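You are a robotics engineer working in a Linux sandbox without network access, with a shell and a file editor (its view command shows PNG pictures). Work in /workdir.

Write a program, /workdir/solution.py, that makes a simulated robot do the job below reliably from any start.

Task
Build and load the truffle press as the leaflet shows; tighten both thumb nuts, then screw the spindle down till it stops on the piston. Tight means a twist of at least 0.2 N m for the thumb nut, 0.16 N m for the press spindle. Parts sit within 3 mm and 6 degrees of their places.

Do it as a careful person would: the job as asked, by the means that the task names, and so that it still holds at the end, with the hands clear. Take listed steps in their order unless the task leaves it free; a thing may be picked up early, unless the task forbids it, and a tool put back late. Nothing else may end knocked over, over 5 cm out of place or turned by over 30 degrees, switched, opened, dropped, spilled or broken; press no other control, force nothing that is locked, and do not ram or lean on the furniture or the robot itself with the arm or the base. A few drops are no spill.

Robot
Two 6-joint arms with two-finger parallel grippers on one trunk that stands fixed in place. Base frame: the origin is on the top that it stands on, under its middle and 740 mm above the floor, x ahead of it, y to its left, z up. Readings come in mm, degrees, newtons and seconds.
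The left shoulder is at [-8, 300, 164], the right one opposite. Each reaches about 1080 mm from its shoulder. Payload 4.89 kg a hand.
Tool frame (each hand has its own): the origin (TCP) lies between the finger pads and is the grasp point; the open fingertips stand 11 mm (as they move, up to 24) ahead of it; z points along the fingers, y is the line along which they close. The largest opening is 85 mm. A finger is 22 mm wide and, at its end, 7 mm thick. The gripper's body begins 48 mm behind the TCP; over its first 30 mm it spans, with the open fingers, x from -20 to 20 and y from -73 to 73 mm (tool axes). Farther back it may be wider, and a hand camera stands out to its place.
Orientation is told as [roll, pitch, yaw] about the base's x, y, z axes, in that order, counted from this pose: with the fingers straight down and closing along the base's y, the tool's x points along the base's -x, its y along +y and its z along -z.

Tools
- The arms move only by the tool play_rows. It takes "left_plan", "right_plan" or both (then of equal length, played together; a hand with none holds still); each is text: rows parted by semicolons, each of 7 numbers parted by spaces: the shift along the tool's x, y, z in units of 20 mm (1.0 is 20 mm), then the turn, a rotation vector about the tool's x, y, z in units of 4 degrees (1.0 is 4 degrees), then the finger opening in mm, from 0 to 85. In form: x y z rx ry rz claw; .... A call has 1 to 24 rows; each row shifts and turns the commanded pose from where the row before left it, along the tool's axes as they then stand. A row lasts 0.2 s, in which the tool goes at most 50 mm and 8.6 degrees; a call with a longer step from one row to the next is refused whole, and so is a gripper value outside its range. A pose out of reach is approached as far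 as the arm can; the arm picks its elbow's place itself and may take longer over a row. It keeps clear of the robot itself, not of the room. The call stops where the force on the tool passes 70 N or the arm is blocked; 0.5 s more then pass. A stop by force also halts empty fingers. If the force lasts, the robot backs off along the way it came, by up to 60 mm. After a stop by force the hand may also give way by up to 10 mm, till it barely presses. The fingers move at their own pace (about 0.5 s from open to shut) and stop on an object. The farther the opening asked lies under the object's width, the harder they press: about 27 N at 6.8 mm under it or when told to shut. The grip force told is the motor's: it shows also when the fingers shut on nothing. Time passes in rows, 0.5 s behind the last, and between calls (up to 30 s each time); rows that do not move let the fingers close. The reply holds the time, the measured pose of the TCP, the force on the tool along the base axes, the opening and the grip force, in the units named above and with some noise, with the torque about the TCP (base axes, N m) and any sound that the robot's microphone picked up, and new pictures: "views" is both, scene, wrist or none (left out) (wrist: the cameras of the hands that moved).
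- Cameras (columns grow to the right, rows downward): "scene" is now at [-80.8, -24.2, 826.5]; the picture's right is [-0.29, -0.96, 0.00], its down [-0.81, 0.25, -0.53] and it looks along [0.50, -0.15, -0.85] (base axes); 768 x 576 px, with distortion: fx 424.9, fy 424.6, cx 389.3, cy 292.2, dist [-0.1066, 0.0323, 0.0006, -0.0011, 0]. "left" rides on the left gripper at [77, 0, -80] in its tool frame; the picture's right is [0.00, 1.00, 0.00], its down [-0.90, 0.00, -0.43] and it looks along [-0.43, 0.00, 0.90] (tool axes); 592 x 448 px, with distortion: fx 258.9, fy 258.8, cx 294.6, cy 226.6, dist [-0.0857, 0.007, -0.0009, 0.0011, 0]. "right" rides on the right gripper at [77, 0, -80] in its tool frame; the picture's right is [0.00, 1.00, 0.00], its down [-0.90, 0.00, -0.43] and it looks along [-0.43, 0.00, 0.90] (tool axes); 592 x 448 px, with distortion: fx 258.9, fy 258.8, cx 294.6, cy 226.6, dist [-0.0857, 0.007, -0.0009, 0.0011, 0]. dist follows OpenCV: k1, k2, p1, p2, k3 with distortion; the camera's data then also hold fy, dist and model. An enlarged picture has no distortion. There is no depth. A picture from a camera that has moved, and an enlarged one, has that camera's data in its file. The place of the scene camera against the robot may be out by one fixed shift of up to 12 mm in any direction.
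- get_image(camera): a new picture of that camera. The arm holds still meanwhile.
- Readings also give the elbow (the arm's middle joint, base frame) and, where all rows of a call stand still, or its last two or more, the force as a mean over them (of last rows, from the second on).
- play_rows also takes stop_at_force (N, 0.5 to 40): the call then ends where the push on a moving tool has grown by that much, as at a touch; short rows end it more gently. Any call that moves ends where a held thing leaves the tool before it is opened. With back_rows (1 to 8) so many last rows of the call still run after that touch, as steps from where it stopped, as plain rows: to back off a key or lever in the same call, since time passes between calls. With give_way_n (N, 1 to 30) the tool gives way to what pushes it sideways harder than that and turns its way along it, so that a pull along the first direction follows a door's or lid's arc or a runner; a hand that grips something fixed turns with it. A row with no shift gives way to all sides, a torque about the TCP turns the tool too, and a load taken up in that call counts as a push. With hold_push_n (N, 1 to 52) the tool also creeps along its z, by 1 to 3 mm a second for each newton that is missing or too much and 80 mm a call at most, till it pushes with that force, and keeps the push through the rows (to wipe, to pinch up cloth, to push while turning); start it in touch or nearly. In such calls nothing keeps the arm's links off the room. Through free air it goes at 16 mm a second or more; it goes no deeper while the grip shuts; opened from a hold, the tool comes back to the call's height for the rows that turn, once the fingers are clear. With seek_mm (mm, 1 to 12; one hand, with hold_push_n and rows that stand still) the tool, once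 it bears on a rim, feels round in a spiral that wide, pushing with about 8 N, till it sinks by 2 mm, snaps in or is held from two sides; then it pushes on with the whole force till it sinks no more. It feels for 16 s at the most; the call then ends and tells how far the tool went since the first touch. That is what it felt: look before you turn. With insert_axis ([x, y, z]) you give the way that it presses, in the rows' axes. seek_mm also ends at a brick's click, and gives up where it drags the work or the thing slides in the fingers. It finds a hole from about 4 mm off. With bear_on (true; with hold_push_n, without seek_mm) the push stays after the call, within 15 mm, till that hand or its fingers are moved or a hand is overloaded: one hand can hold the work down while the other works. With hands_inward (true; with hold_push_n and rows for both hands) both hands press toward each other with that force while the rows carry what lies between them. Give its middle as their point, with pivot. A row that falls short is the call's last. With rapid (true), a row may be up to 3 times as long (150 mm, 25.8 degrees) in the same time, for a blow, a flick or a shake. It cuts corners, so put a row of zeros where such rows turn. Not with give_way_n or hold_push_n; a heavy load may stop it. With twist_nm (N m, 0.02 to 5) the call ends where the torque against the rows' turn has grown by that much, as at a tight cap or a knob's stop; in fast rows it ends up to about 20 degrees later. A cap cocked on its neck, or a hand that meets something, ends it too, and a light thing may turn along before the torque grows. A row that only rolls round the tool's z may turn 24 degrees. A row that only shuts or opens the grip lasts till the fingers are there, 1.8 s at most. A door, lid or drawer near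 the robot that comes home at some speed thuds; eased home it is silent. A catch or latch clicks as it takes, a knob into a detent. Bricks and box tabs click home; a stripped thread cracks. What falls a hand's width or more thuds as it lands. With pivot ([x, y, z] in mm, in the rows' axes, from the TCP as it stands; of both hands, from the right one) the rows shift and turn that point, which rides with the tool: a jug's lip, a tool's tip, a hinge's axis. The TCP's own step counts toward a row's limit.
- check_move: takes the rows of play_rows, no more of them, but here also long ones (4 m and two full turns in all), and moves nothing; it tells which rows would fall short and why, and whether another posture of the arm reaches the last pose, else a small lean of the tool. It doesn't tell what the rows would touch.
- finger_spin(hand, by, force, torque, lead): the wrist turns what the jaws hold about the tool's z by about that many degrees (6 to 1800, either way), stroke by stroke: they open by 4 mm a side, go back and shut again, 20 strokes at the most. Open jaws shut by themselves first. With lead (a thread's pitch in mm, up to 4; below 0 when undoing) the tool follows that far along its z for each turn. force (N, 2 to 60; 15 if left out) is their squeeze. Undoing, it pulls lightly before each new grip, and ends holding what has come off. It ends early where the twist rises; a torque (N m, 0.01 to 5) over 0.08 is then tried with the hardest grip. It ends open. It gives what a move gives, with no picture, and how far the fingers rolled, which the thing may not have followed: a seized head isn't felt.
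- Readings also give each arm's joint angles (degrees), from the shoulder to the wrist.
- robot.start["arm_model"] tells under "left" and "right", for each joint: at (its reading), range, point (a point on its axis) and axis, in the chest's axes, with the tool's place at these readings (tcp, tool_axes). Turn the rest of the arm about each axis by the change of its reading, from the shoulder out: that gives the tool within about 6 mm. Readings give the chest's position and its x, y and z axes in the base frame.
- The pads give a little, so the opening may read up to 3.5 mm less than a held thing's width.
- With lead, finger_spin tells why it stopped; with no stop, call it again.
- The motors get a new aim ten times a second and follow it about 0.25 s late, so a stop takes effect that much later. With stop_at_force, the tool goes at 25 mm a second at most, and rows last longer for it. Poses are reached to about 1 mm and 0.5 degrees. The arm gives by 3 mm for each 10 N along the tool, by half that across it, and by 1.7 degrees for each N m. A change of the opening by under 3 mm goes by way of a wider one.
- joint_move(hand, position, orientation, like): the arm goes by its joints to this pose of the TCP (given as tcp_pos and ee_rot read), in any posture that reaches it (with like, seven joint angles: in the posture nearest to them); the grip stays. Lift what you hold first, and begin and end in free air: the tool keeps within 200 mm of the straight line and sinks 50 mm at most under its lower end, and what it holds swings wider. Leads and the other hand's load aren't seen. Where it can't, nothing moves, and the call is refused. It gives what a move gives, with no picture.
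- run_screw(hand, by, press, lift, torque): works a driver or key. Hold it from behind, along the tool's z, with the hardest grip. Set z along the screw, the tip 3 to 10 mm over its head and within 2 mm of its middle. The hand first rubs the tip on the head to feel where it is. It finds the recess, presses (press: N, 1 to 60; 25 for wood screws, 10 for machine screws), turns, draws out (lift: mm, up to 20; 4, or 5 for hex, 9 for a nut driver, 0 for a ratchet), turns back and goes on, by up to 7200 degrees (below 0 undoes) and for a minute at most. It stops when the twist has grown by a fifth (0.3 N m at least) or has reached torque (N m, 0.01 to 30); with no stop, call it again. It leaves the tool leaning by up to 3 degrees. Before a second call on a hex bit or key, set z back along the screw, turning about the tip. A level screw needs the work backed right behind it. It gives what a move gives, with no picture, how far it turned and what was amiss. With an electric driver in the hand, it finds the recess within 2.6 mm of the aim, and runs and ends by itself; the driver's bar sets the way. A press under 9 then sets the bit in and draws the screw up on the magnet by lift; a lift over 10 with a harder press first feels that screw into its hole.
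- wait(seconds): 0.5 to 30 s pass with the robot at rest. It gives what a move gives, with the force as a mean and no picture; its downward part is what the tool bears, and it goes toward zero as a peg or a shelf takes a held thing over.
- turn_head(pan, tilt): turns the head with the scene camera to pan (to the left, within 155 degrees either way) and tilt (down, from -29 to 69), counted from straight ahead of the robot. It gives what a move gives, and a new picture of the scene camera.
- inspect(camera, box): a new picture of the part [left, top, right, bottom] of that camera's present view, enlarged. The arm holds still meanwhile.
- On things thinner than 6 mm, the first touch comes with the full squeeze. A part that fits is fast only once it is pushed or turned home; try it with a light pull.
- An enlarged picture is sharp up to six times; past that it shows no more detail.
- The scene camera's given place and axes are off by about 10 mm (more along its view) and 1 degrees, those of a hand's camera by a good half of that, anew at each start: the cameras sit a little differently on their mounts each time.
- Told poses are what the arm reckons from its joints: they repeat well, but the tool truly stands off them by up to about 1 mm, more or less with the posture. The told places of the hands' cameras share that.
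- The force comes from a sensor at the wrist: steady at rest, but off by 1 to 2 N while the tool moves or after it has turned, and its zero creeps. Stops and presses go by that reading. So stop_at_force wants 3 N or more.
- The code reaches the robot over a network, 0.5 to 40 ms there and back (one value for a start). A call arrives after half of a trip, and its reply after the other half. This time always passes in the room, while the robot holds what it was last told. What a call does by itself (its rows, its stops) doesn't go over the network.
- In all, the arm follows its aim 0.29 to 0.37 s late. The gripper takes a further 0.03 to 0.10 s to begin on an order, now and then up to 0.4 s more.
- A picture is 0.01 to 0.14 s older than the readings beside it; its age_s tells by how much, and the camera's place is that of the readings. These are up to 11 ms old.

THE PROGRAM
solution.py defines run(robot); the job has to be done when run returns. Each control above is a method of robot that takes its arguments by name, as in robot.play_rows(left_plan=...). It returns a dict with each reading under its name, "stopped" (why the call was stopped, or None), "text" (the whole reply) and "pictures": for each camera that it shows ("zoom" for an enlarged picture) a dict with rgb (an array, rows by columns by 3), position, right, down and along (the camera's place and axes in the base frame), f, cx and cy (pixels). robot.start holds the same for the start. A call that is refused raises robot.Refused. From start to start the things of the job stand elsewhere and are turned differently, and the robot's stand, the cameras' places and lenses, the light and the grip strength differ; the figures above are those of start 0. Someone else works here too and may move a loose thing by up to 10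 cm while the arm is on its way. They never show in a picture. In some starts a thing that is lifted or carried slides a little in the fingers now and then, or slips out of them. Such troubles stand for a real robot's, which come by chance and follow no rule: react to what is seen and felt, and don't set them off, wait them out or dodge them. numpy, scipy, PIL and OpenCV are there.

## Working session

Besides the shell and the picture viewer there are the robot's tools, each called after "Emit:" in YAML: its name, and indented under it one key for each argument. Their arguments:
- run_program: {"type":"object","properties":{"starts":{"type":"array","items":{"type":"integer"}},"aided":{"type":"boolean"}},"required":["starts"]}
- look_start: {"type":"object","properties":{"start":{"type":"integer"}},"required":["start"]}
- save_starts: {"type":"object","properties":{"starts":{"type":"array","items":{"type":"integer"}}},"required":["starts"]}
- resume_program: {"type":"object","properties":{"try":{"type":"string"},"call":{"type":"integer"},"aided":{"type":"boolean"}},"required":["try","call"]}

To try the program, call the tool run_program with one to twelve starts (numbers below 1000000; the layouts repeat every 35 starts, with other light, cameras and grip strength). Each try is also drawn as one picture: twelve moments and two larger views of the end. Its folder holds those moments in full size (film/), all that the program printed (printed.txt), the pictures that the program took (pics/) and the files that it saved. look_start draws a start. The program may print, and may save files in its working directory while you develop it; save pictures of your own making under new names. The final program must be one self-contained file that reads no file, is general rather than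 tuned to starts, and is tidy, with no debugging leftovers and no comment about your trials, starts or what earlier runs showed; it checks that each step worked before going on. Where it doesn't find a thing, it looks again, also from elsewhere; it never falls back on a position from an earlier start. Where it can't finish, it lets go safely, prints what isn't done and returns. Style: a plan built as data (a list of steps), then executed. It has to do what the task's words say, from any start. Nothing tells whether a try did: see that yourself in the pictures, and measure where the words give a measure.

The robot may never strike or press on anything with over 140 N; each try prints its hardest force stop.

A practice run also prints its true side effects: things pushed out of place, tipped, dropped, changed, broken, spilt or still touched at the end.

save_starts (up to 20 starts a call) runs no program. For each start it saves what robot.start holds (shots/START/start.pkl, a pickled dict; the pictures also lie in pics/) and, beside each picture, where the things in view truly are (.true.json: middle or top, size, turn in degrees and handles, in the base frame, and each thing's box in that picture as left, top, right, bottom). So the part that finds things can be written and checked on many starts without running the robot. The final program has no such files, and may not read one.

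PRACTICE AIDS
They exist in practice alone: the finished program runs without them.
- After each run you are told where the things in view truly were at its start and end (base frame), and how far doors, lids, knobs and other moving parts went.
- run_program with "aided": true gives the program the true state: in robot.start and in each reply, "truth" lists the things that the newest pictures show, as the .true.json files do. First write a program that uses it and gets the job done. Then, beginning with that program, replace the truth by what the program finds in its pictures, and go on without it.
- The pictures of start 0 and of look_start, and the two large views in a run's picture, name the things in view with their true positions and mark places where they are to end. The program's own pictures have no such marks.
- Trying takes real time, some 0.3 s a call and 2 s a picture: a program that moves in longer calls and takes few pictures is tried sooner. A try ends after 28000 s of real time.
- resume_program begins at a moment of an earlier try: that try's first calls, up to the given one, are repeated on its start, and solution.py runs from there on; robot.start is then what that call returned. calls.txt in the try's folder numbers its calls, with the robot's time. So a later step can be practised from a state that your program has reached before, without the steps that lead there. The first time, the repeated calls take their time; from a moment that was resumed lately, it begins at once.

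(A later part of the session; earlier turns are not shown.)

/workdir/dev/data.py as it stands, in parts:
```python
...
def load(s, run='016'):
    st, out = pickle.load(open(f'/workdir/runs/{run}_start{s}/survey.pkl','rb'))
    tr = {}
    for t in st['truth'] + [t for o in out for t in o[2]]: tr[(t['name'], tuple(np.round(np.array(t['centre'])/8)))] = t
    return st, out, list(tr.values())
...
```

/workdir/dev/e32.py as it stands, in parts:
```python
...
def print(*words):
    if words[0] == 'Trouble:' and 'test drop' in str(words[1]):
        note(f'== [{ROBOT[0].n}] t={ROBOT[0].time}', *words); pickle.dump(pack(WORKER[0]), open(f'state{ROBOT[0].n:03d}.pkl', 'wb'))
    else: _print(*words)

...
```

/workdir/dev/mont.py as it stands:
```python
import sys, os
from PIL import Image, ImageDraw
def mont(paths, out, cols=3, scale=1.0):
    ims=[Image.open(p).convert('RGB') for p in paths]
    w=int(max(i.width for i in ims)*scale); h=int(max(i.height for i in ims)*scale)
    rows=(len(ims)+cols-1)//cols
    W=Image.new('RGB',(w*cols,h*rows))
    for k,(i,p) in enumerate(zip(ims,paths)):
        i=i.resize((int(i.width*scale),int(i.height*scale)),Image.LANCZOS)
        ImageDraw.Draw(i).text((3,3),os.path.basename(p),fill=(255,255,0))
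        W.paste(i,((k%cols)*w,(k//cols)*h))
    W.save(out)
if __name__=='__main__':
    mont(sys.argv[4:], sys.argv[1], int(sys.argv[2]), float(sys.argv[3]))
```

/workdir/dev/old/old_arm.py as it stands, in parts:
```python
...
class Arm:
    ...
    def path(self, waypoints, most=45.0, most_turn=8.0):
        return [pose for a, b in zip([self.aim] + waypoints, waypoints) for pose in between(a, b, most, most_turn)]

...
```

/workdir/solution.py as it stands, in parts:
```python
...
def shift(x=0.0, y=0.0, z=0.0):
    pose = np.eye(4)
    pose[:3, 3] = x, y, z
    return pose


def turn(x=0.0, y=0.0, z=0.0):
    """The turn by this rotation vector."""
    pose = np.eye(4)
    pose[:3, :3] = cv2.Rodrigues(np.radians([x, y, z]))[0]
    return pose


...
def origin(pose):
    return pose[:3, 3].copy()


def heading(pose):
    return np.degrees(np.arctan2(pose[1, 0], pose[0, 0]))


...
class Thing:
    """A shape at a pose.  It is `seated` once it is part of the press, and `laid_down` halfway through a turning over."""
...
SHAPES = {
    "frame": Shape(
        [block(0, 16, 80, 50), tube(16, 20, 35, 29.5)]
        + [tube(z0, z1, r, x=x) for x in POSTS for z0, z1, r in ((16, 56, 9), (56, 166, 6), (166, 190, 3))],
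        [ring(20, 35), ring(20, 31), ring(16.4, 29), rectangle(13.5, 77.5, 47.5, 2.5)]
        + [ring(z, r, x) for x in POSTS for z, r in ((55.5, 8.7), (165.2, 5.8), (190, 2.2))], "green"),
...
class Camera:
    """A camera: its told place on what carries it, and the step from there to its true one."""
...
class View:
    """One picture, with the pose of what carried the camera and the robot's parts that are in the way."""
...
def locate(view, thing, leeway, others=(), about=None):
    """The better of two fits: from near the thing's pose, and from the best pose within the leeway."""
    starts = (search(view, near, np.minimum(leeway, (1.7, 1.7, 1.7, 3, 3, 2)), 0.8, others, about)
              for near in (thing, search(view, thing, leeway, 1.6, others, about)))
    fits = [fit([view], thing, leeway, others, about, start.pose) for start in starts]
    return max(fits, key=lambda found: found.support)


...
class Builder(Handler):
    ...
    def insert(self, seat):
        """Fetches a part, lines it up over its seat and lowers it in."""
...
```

View /workdir/runs/045_start184/film.png

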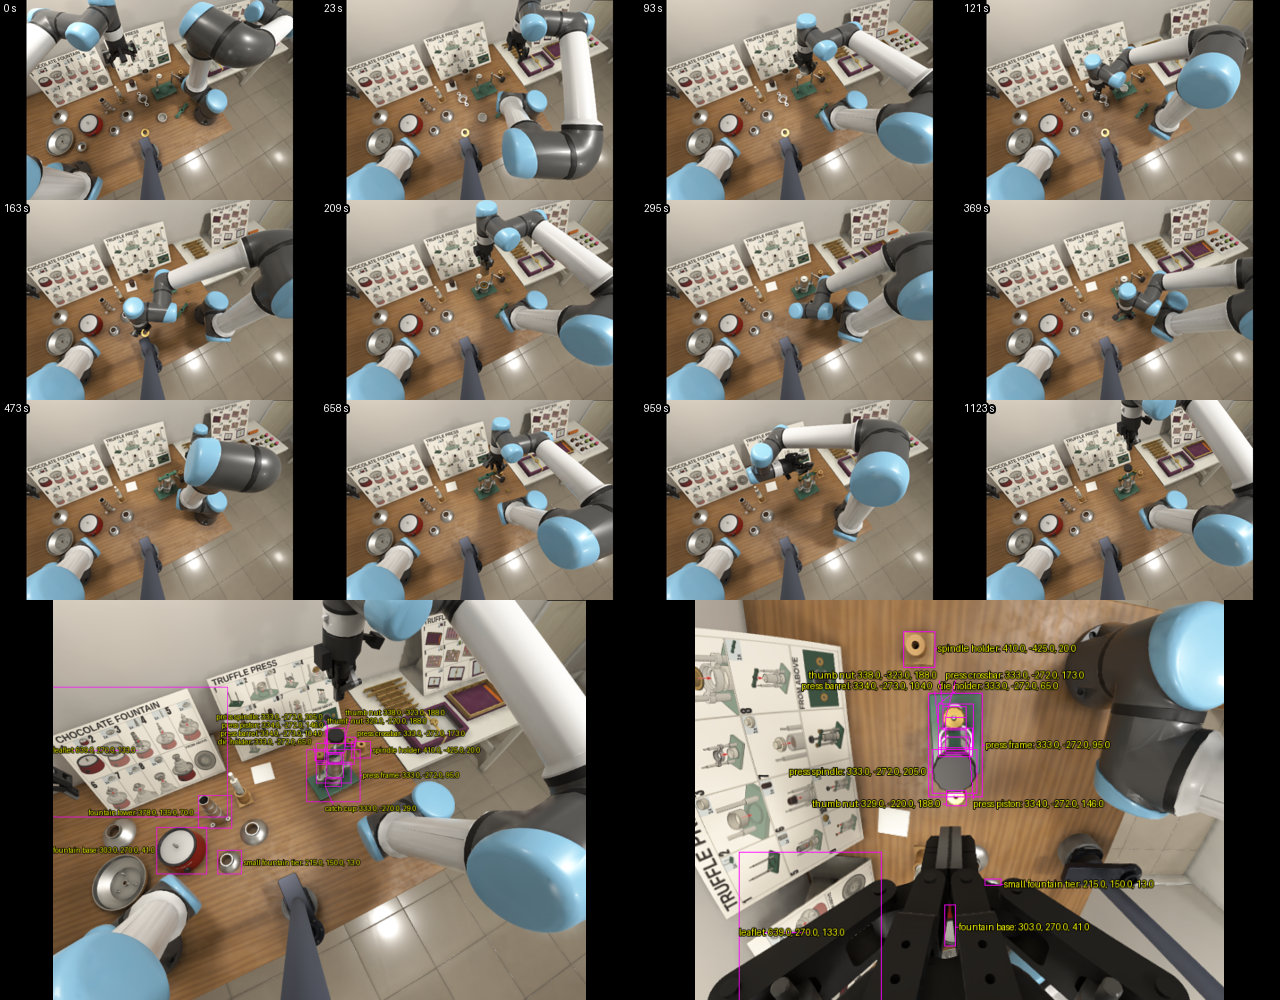

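View /tmp/m2.png

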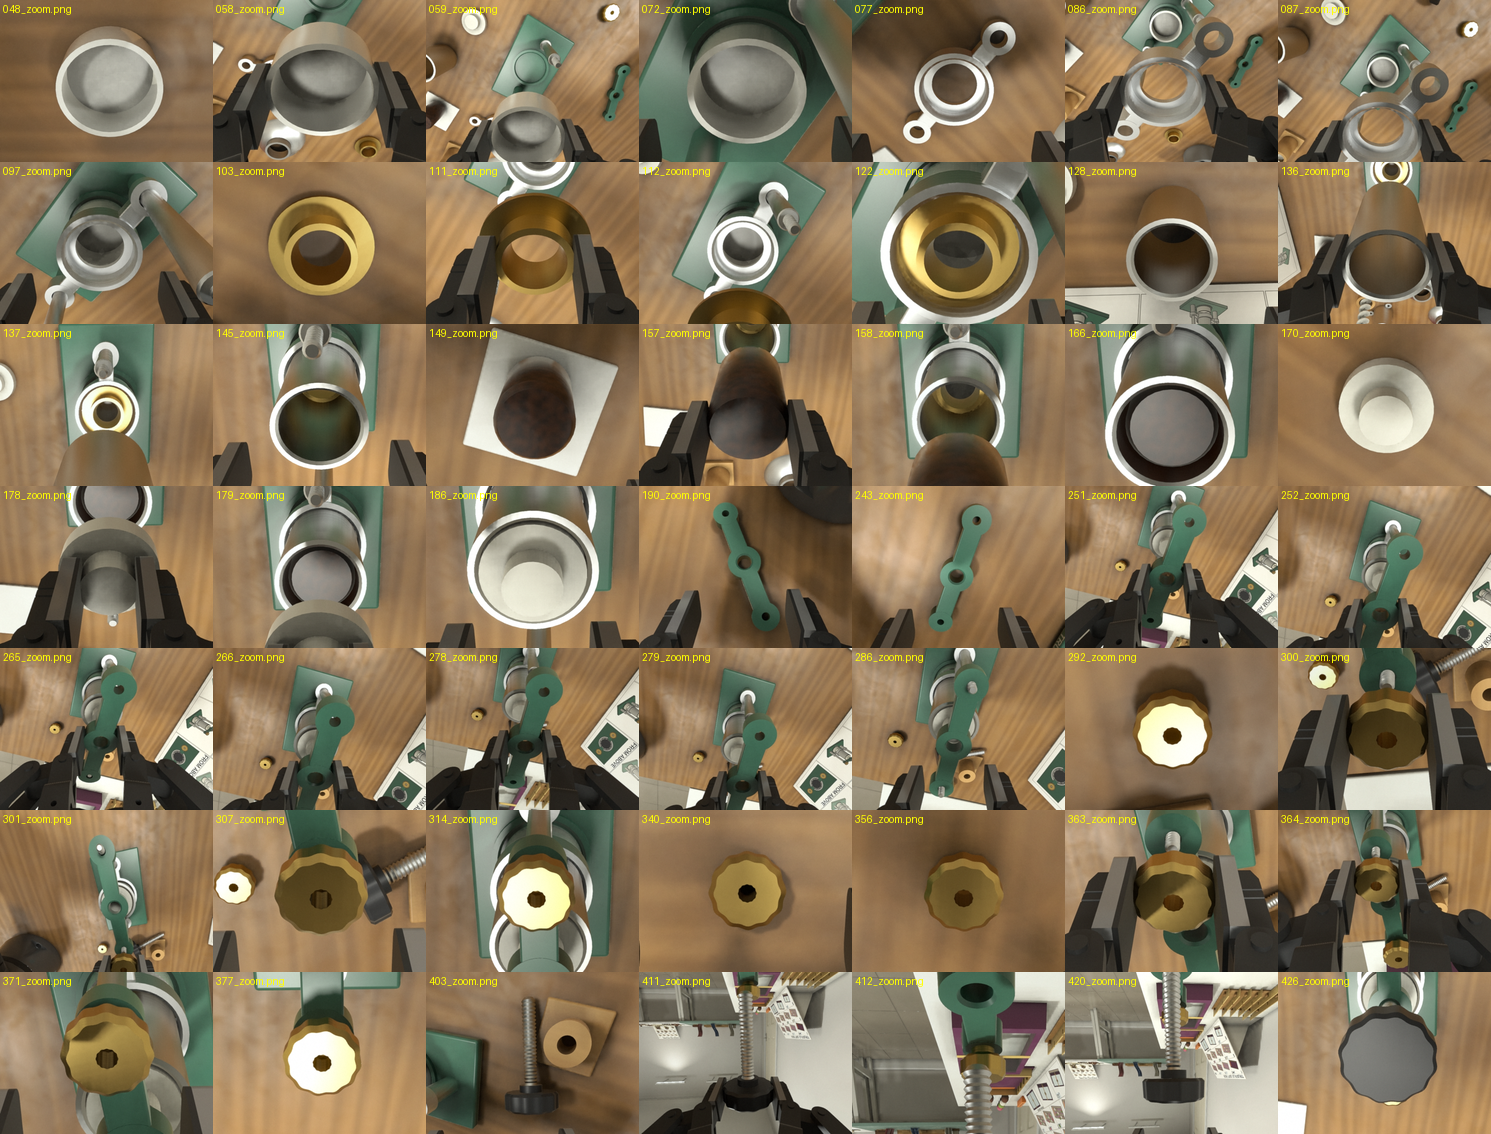

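```bash
cd /workdir; cat > /tmp/m184.py <<'E'
import sys, json, glob, numpy as np
from PIL import Image
sys.path.insert(0,'/workdir')
import solution as S
d='/workdir/runs/045_start184/pics/'
def view(n):
    p=json.load(open(d+n+'.json')); p['rgb']=np.array(Image.open(d+n+'.png').convert('RGB'))
    c=S.Camera(p,np.eye(4)); return S.View(p,c,np.eye(4))
print(json.load(open(d+'251_zoom.json')))
for n in ['059','087','112','252','266','279','286','301']:
    v=view(n+'_zoom')
    best=None
    for x,y,a in ((340,-255,-90),(336,-263,-88),(333,-272,-85)):
        t=S.Thing(S.SHAPES['frame'],S.shift(x,y,0)@S.turn(z=a),'frame')
        f=S.locate(v,t,(12,12,0,0,0,6))
        if best is None or f.support>best.support: best=f
    print(n,np.round(S.origin(best.pose),1),round(S.heading(best.pose),1),round(best.support,2))
E
python3 /tmp/m184.py; sed -n 215,275p runs/045_start184/calls.txt | tr '\n' ';'; python3 dev/mont.py /tmp/m3.png 3 0.85 runs/045_start184/pics/{251,265,278,252,266,279}_zoom.png
```

```text
{'position': [314.4, -182.0, 311.9], 'right': [0.9386, 0.3448, -0.0001], 'down': [0.3114, -0.8476, 0.4295], 'along': [0.1481, -0.4031, -0.9031], 'f': 404.2, 'cx': 295.3, 'cy': 172.4, 'age_s': 0.11}
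059 [ 344.2 -252.9    0. ] -86.4 0.36
087 [ 343.9 -251.8    0. ] -86.9 0.41
112 [ 341.8 -250.1    0. ] -88.1 0.33
252 [ 337.6 -259.7    0. ] -88.4 0.33
266 [ 333.2 -265.2    0. ] -84.4 0.35
279 [ 332.  -276.4    0. ] -84.2 0.28
286 [ 331.4 -272.6    0. ] -85.4 0.27
301 [ 327.6 -273.9    0. ] -84.7 0.3
215 368.6 s play_rows;216 370.6 s play_rows;217 372.5 s play_rows;218 372.6 s check_move;219 376.6 s play_rows;220 376.6 s inspect;221 378.6 s inspect;222 380.0 s play_rows;223 381.5 s play_rows;224 382.9 s play_rows;225 384.3 s play_rows;226 385.7 s play_rows;227 387.4 s play_rows;228 392.2 s play_rows;229 393.4 s play_rows;230 398.7 s play_rows;231 399.9 s play_rows;232 401.7 s play_rows;233 401.7 s inspect;234 403.8 s inspect;235 405.4 s play_rows;236 406.8 s play_rows;237 408.1 s play_rows;238 424.9 s play_rows;239 430.3 s play_rows;240 432.1 s play_rows;241 449.4 s play_rows;242 450.6 s play_rows;243 452.2 s play_rows;244 452.2 s inspect;245 454.1 s inspect;246 455.7 s play_rows;247 457.2 s play_rows;248 458.6 s play_rows;249 462.8 s play_rows;250 464.0 s play_rows;251 466.0 s play_rows;252 466.0 s inspect;253 467.8 s check_move;254 473.2 s play_rows;255 474.5 s play_rows;256 474.5 s check_move;257 474.5 s inspect;258 474.7 s check_move;259 476.2 s play_rows;260 478.2 s play_rows;261 479.4 s play_rows;262 480.0 s check_move;263 485.4 s play_rows;264 488.0 s play_rows;265 488.1 s inspect;266 488.2 s inspect;267 489.5 s play_rows;268 490.9 s play_rows;269 493.2 s play_rows;270 494.4 s play_rows;271 496.4 s play_rows;272 496.5 s inspect;273 497.1 s check_move;274 497.9 s play_rows;275 503.4 s play_rows;
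```

View /tmp/m3.png

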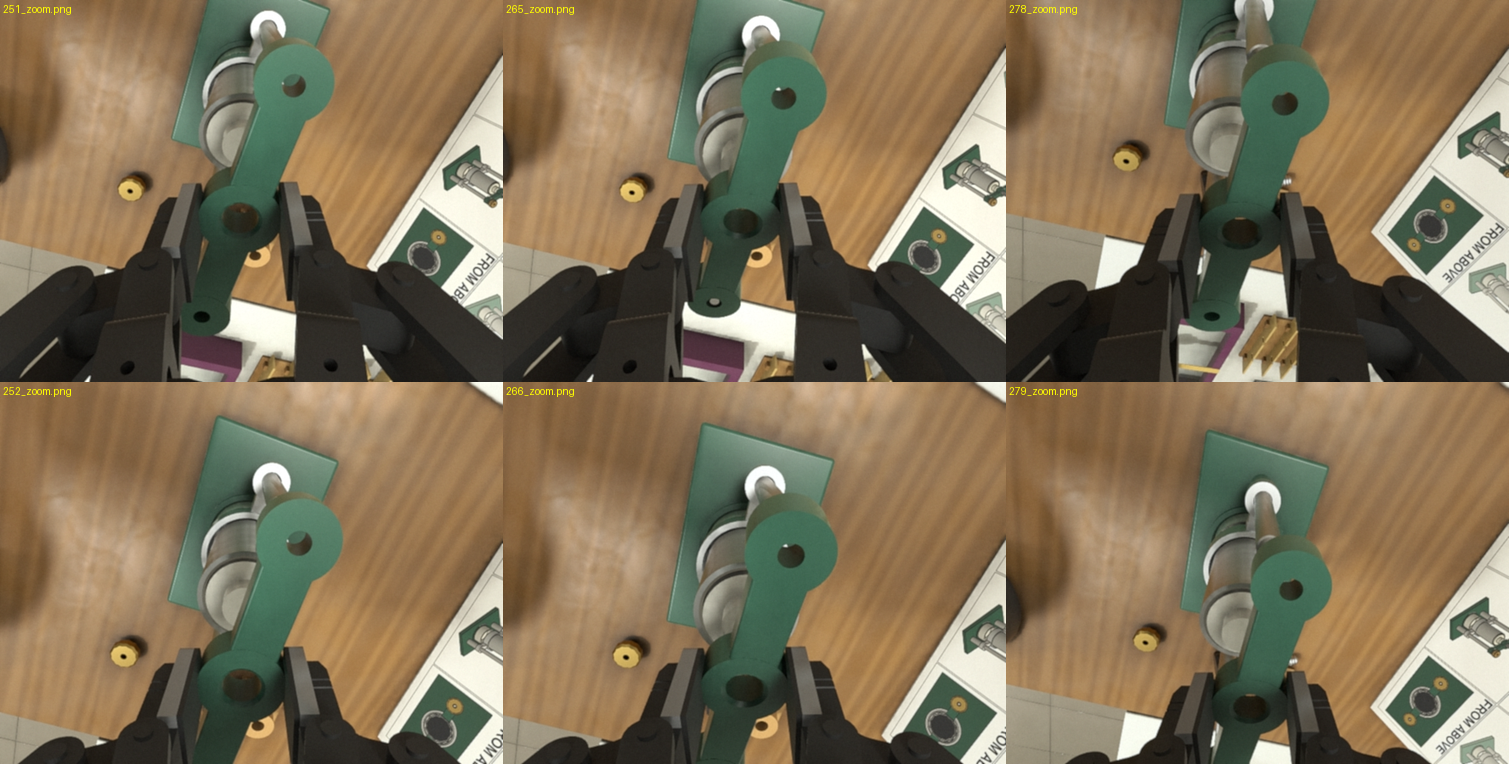

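```bash
cd /workdir
for s in 187 189 192; do ls runs/045_start$s/pics/*zoom.png | head -16; done > /tmp/list.txt; python3 dev/mont.py /tmp/m4.png 8 0.32 $(cat /tmp/list.txt); cmp solution.py dev/old/solution_044.py && echo same
```

```text
same
```

View /tmp/m4.png

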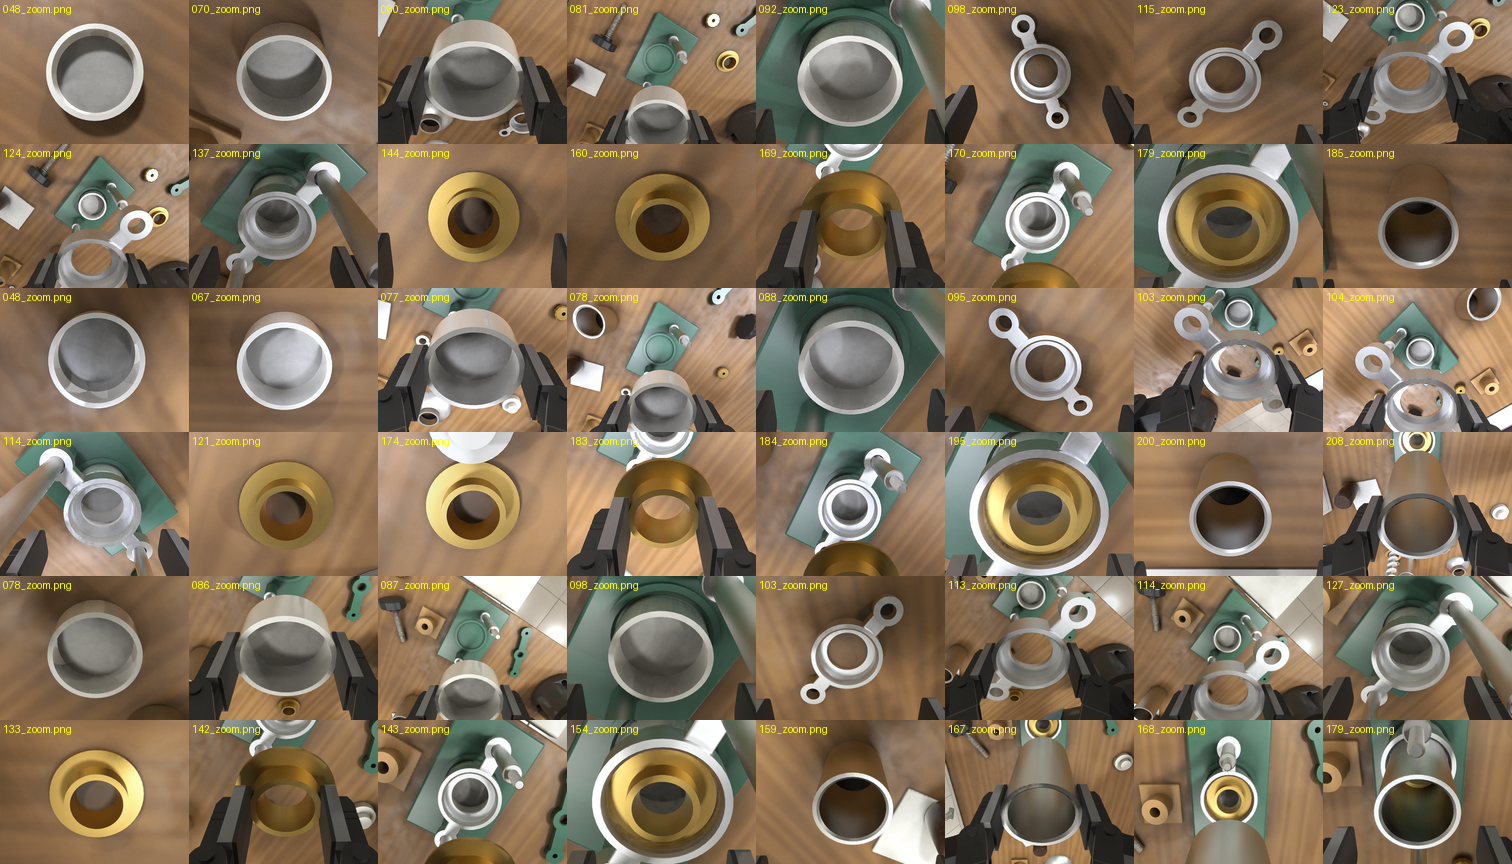

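Emit:
run_program:
  starts: [194,195,196,198,199,201]

```text
start 194: the program ran to its end; ended at 1039 s after 369 calls; force stops 0; side effects: none; picture: runs/046_start194/film.png
truly, at the start (base frame, mm): press frame middle [425.0, -500.0, 95.0], turned 2.0 degrees; catch cup middle [209.0, -389.0, 13.0], turned -155.0 degrees; die holder middle [244.0, -302.0, 9.0], turned 4.0 degrees; brass die middle [178.0, -504.0, 8.0], turned -59.0 degrees; press barrel middle [409.0, -250.0, 40.0], turned 97.0 degrees; chilled paste roll middle [296.0, -378.0, 29.0], turned 66.0 degrees; press piston middle [122.0, -689.0, 12.0], turned 17.0 degrees; press crossbar middle [343.0, -637.0, 7.0], turned -78.0 degrees; thumb nut middle [307.0, -471.0, 8.0], turned 94.0 degrees; thumb nut middle [560.0, -544.0, 8.0], turned -59.0 degrees; press spindle middle [444.0, -669.0, 16.0], turned -80.0 degrees; fountain auger middle [450.0, -165.0, 88.0], turned -90.0 degrees; fountain tower middle [428.0, -65.0, 70.0], turned -90.0 degrees; auger holder middle [450.0, -165.0, 30.0], turned -90.0 degrees; fountain base middle [353.0, 70.0, 41.0], turned -90.0 degrees; medium fountain tier middle [325.0, -155.0, 15.0], turned -90.0 degrees
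truly, at the end (base frame, mm): press frame middle [425.0, -500.0, 95.0], turned 2.0 degrees; catch cup middle [426.0, -500.0, 29.0], turned -174.0 degrees; die holder middle [425.0, -500.0, 65.0], turned 1.0 degrees; brass die middle [425.0, -500.0, 68.0], turned 68.0 degrees; press barrel middle [425.0, -501.0, 104.0], turned 99.0 degrees; chilled paste roll middle [426.0, -501.0, 105.0], turned 58.0 degrees; press piston middle [425.0, -500.0, 146.0], turned 19.0 degrees; press crossbar middle [425.0, -501.0, 173.0], turned -178.0 degrees; thumb nut middle [477.0, -499.0, 188.0], turned 87.0 degrees; thumb nut middle [373.0, -502.0, 188.0], turned -85.0 degrees; press spindle middle [425.0, -501.0, 205.0], turned -11.0 degrees; spindle holder middle [460.0, -625.0, 20.0], turned -90.0 degrees; leaflet middle [696.0, -480.0, 133.0], turned -90.0 degrees
Done: left hand out of the way
Done: parts found
Done: frame within reach
Done: catch cup in the ring
Done: die holder over the posts
Done: die in its holder
Done: barrel on the die
Done: paste roll in the barrel
Done: piston on the roll
Done: crossbar on the posts
Done: first thumb nut on its stud
Done: first thumb nut tight
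Done: second thumb nut on its stud
Done: second thumb nut tight
Done: spindle in the crossbar
Done: spindle down on the piston

start 195: the program ran to its end; ended at 1294 s after 478 calls; force stops 0; side effects: none; picture: runs/046_start195/film.png
truly, at the start (base frame, mm): press frame middle [180.0, -145.0, 95.0], turned 93.0 degrees; catch cup middle [424.0, -216.0, 13.0], turned 80.0 degrees; die holder middle [433.0, -120.0, 9.0], turned 13.0 degrees; brass die middle [318.0, -328.0, 8.0], turned 102.0 degrees; press barrel middle [548.0, -260.0, 40.0], turned 129.0 degrees; chilled paste roll middle [234.0, 7.0, 29.0], turned -101.0 degrees; press piston middle [212.0, -271.0, 12.0], turned 50.0 degrees; press crossbar middle [319.0, -408.0, 7.0], turned -4.0 degrees; thumb nut middle [472.0, -301.0, 8.0], turned 61.0 degrees; thumb nut middle [222.0, -342.0, 8.0], turned 11.0 degrees; press spindle middle [314.0, -142.0, 16.0], turned -34.0 degrees; fountain auger middle [450.0, 85.0, 88.0], turned -90.0 degrees; spindle holder middle [460.0, -375.0, 20.0], turned -90.0 degrees; gift box lid middle [430.0, -685.0, 30.0], turned -90.0 degrees; auger holder middle [450.0, 85.0, 30.0], turned -90.0 degrees; medium fountain tier middle [325.0, 95.0, 15.0], turned -90.0 degrees
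truly, at the end (base frame, mm): press frame middle [179.0, -145.0, 95.0], turned 93.0 degrees; catch cup middle [178.0, -144.0, 29.0], turned 151.0 degrees; die holder middle [179.0, -145.0, 65.0], turned -87.0 degrees; brass die middle [178.0, -145.0, 68.0], turned -179.0 degrees; press barrel middle [179.0, -146.0, 104.0], turned -170.0 degrees; chilled paste roll middle [178.0, -145.0, 105.0], turned -8.0 degrees; press piston middle [179.0, -145.0, 146.0], turned -164.0 degrees; press crossbar middle [178.0, -145.0, 173.0], turned 92.0 degrees; thumb nut middle [181.0, -197.0, 188.0], turned 47.0 degrees; thumb nut middle [176.0, -93.0, 188.0], turned 149.0 degrees; press spindle middle [178.0, -145.0, 205.0], turned -166.0 degrees; fountain base middle [353.0, 320.0, 41.0], turned -90.0 degrees; fountain tower middle [428.0, 185.0, 70.0], turned -90.0 degrees; small fountain tier middle [265.0, 200.0, 13.0], turned -90.0 degrees; leaflet middle [689.0, 320.0, 133.0], turned -90.0 degrees; fountain auger middle [450.0, 85.0, 88.0], turned -90.0 degrees
Done: left hand out of the way
Done: parts found
Done: frame within reach
Done: catch cup in the ring
Done: die holder over the posts
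Trouble: what the hand held has slipped out
Done: die in its holder
Trouble: what the hand held has slipped out
Done: barrel on the die
Done: paste roll in the barrel
Done: piston on the roll
Done: crossbar on the posts
Done: first thumb nut on its stud
Done: first thumb nut tight
Done: second thumb nut on its stud
Done: second thumb nut tight
Done: spindle in the crossbar
Done: spindle down on the piston

start 196: the program ran to its end; ended at 1243 s after 450 calls; force stops 0; side effects: none; picture: runs/046_start196/film.png
truly, at the start (base frame, mm): press frame middle [383.0, -427.0, 95.0], turned 94.0 degrees; catch cup middle [527.0, -464.0, 13.0], turned -128.0 degrees; die holder middle [380.0, -269.0, 9.0], turned -9.0 degrees; brass die middle [259.0, -261.0, 8.0], turned -169.0 degrees; press barrel middle [532.0, -364.0, 40.0], turned -83.0 degrees; chilled paste roll middle [247.0, -373.0, 29.0], turned 108.0 degrees; press piston middle [538.0, -627.0, 12.0], turned -14.0 degrees; press crossbar middle [265.0, -568.0, 7.0], turned -110.0 degrees; thumb nut middle [437.0, -701.0, 8.0], turned 58.0 degrees; thumb nut middle [88.0, -589.0, 8.0], turned 2.0 degrees; press spindle middle [439.0, -610.0, 16.0], turned 154.0 degrees; fountain auger middle [450.0, -165.0, 88.0], turned -90.0 degrees; fountain tower middle [428.0, -65.0, 70.0], turned -90.0 degrees; auger holder middle [450.0, -165.0, 30.0], turned -90.0 degrees; fountain base middle [353.0, 70.0, 41.0], turned -90.0 degrees; leaflet middle [689.0, 70.0, 133.0], turned -90.0 degrees
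truly, at the end (base frame, mm): press frame middle [383.0, -427.0, 95.0], turned 94.0 degrees; catch cup middle [383.0, -427.0, 29.0], turned -43.0 degrees; die holder middle [383.0, -427.0, 65.0], turned -86.0 degrees; brass die middle [383.0, -427.0, 68.0], turned 30.0 degrees; press barrel middle [382.0, -427.0, 104.0], turned 12.0 degrees; chilled paste roll middle [382.0, -426.0, 105.0], turned 128.0 degrees; press piston middle [383.0, -426.0, 146.0], turned 80.0 degrees; press crossbar middle [383.0, -427.0, 173.0], turned -85.0 degrees; thumb nut middle [386.0, -479.0, 188.0], turned 44.0 degrees; thumb nut middle [379.0, -375.0, 188.0], turned 50.0 degrees; press spindle middle [383.0, -427.0, 205.0], turned -161.0 degrees; fountain auger middle [450.0, -165.0, 88.0], turned -90.0 degrees; leaflet middle [694.0, -455.0, 133.0], turned -90.0 degrees; spindle holder middle [460.0, -625.0, 20.0], turned -90.0 degrees
Done: left hand out of the way
Done: parts found
Done: frame within reach
Done: catch cup in the ring
Done: die holder over the posts
Done: die in its holder
Done: barrel on the die
Trouble: what the hand held has slipped out
Done: paste roll in the barrel
Done: piston on the roll
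Done: crossbar on the posts
Done: first thumb nut on its stud
Done: first thumb nut tight
Done: second thumb nut on its stud
Done: second thumb nut tight
Done: spindle in the crossbar
Done: spindle down on the piston

start 198: the program ran to its end; ended at 1169 s after 426 calls; force stops 0; side effects: none; picture: runs/046_start198/film.png
truly, at the start (base frame, mm): press frame middle [390.0, -455.0, 95.0], turned -90.0 degrees; catch cup middle [210.0, -216.0, 13.0], turned -29.0 degrees; die holder middle [362.0, -299.0, 9.0], turned -161.0 degrees; brass die middle [274.0, -565.0, 8.0], turned 115.0 degrees; press barrel middle [516.0, -370.0, 40.0], turned -113.0 degrees; chilled paste roll middle [199.0, -387.0, 29.0], turned -169.0 degrees; press piston middle [289.0, -648.0, 12.0], turned 116.0 degrees; press crossbar middle [530.0, -566.0, 7.0], turned -97.0 degrees; thumb nut middle [175.0, -316.0, 8.0], turned -102.0 degrees; thumb nut middle [394.0, -608.0, 8.0], turned -49.0 degrees; press spindle middle [131.0, -628.0, 16.0], turned 150.0 degrees; fountain auger middle [450.0, -165.0, 88.0], turned -90.0 degrees; leaflet middle [689.0, 70.0, 133.0], turned -90.0 degrees; fountain tower middle [428.0, -65.0, 70.0], turned -90.0 degrees; auger holder middle [450.0, -165.0, 30.0], turned -90.0 degrees; fountain base middle [353.0, 70.0, 41.0], turned -90.0 degrees
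truly, at the end (base frame, mm): press frame middle [389.0, -455.0, 95.0], turned -90.0 degrees; die holder middle [389.0, -455.0, 65.0], turned 91.0 degrees; press barrel middle [389.0, -455.0, 104.0], turned -60.0 degrees; press piston middle [390.0, -455.0, 146.0], turned -163.0 degrees; press crossbar middle [390.0, -455.0, 173.0], turned -90.0 degrees; thumb nut middle [389.0, -403.0, 188.0], turned 1.0 degrees; thumb nut middle [389.0, -507.0, 188.0], turned 2.0 degrees; press spindle middle [390.0, -455.0, 205.0], turned -121.0 degrees; spindle holder middle [460.0, -625.0, 20.0], turned -90.0 degrees; fountain auger middle [450.0, -165.0, 88.0], turned -90.0 degrees; leaflet middle [692.0, -464.0, 133.0], turned -91.0 degrees
Done: left hand out of the way
Done: parts found
Done: frame within reach
Done: catch cup in the ring
Done: die holder over the posts
Done: die in its holder
Done: barrel on the die
Done: paste roll in the barrel
Done: piston on the roll
Trouble: the fingers missed the crossbar
Done: crossbar on the posts
Done: first thumb nut on its stud
Done: first thumb nut tight
Done: second thumb nut on its stud
Done: second thumb nut tight
Done: spindle in the crossbar
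Done: spindle down on the piston

start 199: the program ran to its end; ended at 1090 s after 404 calls; force stops 0; side effects: none; picture: runs/046_start199/film.png
truly, at the start (base frame, mm): press frame middle [390.0, -255.0, 95.0], turned -90.0 degrees; catch cup middle [168.0, -306.0, 13.0], turned -98.0 degrees; die holder middle [374.0, -106.0, 9.0], turned 2.0 degrees; brass die middle [200.0, -87.0, 8.0], turned -7.0 degrees; press barrel middle [495.0, -347.0, 40.0], turned 79.0 degrees; chilled paste roll middle [509.0, -254.0, 29.0], turned -147.0 degrees; press piston middle [216.0, -180.0, 12.0], turned -13.0 degrees; press crossbar middle [371.0, -443.0, 7.0], turned -84.0 degrees; thumb nut middle [304.0, -393.0, 8.0], turned 139.0 degrees; thumb nut middle [281.0, -316.0, 8.0], turned 158.0 degrees; press spindle middle [206.0, -393.0, 16.0], turned 80.0 degrees; fountain auger middle [450.0, 35.0, 88.0], turned -90.0 degrees; small white board middle [523.0, -70.0, 2.0], turned -90.0 degrees; auger holder middle [450.0, 35.0, 30.0], turned -90.0 degrees; fountain tower middle [428.0, 135.0, 70.0], turned -90.0 degrees; gift box lid middle [430.0, -735.0, 30.0], turned -90.0 degrees
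truly, at the end (base frame, mm): press frame middle [389.0, -255.0, 95.0], turned -90.0 degrees; catch cup middle [389.0, -254.0, 29.0], turned -38.0 degrees; die holder middle [389.0, -255.0, 65.0], turned 90.0 degrees; press barrel middle [389.0, -255.0, 104.0], turned 148.0 degrees; chilled paste roll middle [389.0, -257.0, 105.0], turned -98.0 degrees; press piston middle [389.0, -255.0, 146.0], turned 76.0 degrees; press crossbar middle [389.0, -256.0, 173.0], turned 90.0 degrees; thumb nut middle [389.0, -203.0, 188.0], turned -128.0 degrees; thumb nut middle [389.0, -307.0, 188.0], turned -68.0 degrees; press spindle middle [389.0, -256.0, 205.0], turned 108.0 degrees; fountain base middle [353.0, 270.0, 41.0], turned -90.0 degrees; fountain tower middle [428.0, 135.0, 70.0], turned -90.0 degrees; leaflet middle [689.0, 270.0, 133.0], turned -90.0 degrees; spindle holder middle [460.0, -425.0, 20.0], turned -90.0 degrees; small fountain tier middle [265.0, 150.0, 13.0], turned -90.0 degrees; leaflet middle [687.0, -222.0, 133.0], turned -90.0 degrees
Done: left hand out of the way
Done: parts found
Done: frame within reach
Done: catch cup in the ring
Done: die holder over the posts
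Trouble: the die is not where it should be
Done: die in its holder
Done: barrel on the die
Done: paste roll in the barrel
Done: piston on the roll
Done: crossbar on the posts
Done: first thumb nut on its stud
Done: first thumb nut tight
Done: second thumb nut on its stud
Done: second thumb nut tight
Done: spindle in the crossbar
Done: spindle down on the piston

start 201: the program ran to its end; ended at 982 s after 327 calls; force stops 0; side effects: none; picture: runs/046_start201/film.png
truly, at the start (base frame, mm): press frame middle [397.0, -281.0, 95.0], turned 93.0 degrees; catch cup middle [378.0, -110.0, 13.0], turned 133.0 degrees; die holder middle [117.0, -135.0, 9.0], turned -91.0 degrees; brass die middle [208.0, -90.0, 8.0], turned -87.0 degrees; press barrel middle [288.0, -270.0, 40.0], turned -162.0 degrees; chilled paste roll middle [461.0, -125.0, 29.0], turned 16.0 degrees; press piston middle [298.0, -466.0, 12.0], turned -143.0 degrees; press crossbar middle [531.0, -263.0, 7.0], turned 94.0 degrees; thumb nut middle [263.0, -203.0, 8.0], turned -124.0 degrees; thumb nut middle [298.0, -146.0, 8.0], turned -130.0 degrees; press spindle middle [162.0, -289.0, 16.0], turned -170.0 degrees; fountain auger middle [450.0, 35.0, 88.0], turned -90.0 degrees; auger holder middle [450.0, 35.0, 30.0], turned -90.0 degrees; medium fountain tier middle [325.0, 45.0, 15.0], turned -90.0 degrees; fountain tower middle [428.0, 135.0, 70.0], turned -90.0 degrees; small white board middle [523.0, -70.0, 2.0], turned -90.0 degrees
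truly, at the end (base frame, mm): press frame middle [395.0, -281.0, 95.0], turned 93.0 degrees; catch cup middle [395.0, -280.0, 29.0], turned -103.0 degrees; die holder middle [396.0, -281.0, 65.0], turned -87.0 degrees; brass die middle [396.0, -281.0, 68.0], turned 136.0 degrees; press barrel middle [396.0, -281.0, 104.0], turned -71.0 degrees; chilled paste roll middle [396.0, -280.0, 105.0], turned 104.0 degrees; press piston middle [397.0, -281.0, 146.0], turned 42.0 degrees; press crossbar middle [395.0, -282.0, 173.0], turned 93.0 degrees; thumb nut middle [392.0, -229.0, 188.0], turned -57.0 degrees; thumb nut middle [398.0, -333.0, 188.0], turned -87.0 degrees; press spindle middle [395.0, -282.0, 205.0], turned 111.0 degrees; fountain base middle [353.0, 270.0, 41.0], turned -90.0 degrees; fountain tower middle [428.0, 135.0, 70.0], turned -90.0 degrees; leaflet middle [689.0, 270.0, 133.0], turned -90.0 degrees; spindle holder middle [460.0, -425.0, 20.0], turned -90.0 degrees; small fountain tier middle [265.0, 150.0, 13.0], turned -90.0 degrees
Done: left hand out of the way
Done: parts found
Done: frame within reach
Done: catch cup in the ring
Done: die holder over the posts
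Done: die in its holder
Done: barrel on the die
Done: paste roll in the barrel
Done: piston on the roll
Done: crossbar on the posts
Done: first thumb nut on its stud
Done: first thumb nut tight
Done: second thumb nut on its stud
Done: second thumb nut tight
Done: spindle in the crossbar
Done: spindle down on the piston
```

```bash
cd /workdir; (ls runs/046_start198/pics/*zoom.png | head -24; ls runs/046_start199/pics/*zoom.png | sed -n 9,16p; ls runs/046_start195/pics/*zoom.png | sed -n 13,28p;  ls runs/046_start196/pics/*zoom.png | sed -n 17,24p) > /tmp/list.txt; python3 dev/mont.py /tmp/m5.png 8 0.32 $(cat /tmp/list.txt)
```

```text
(no output)
```

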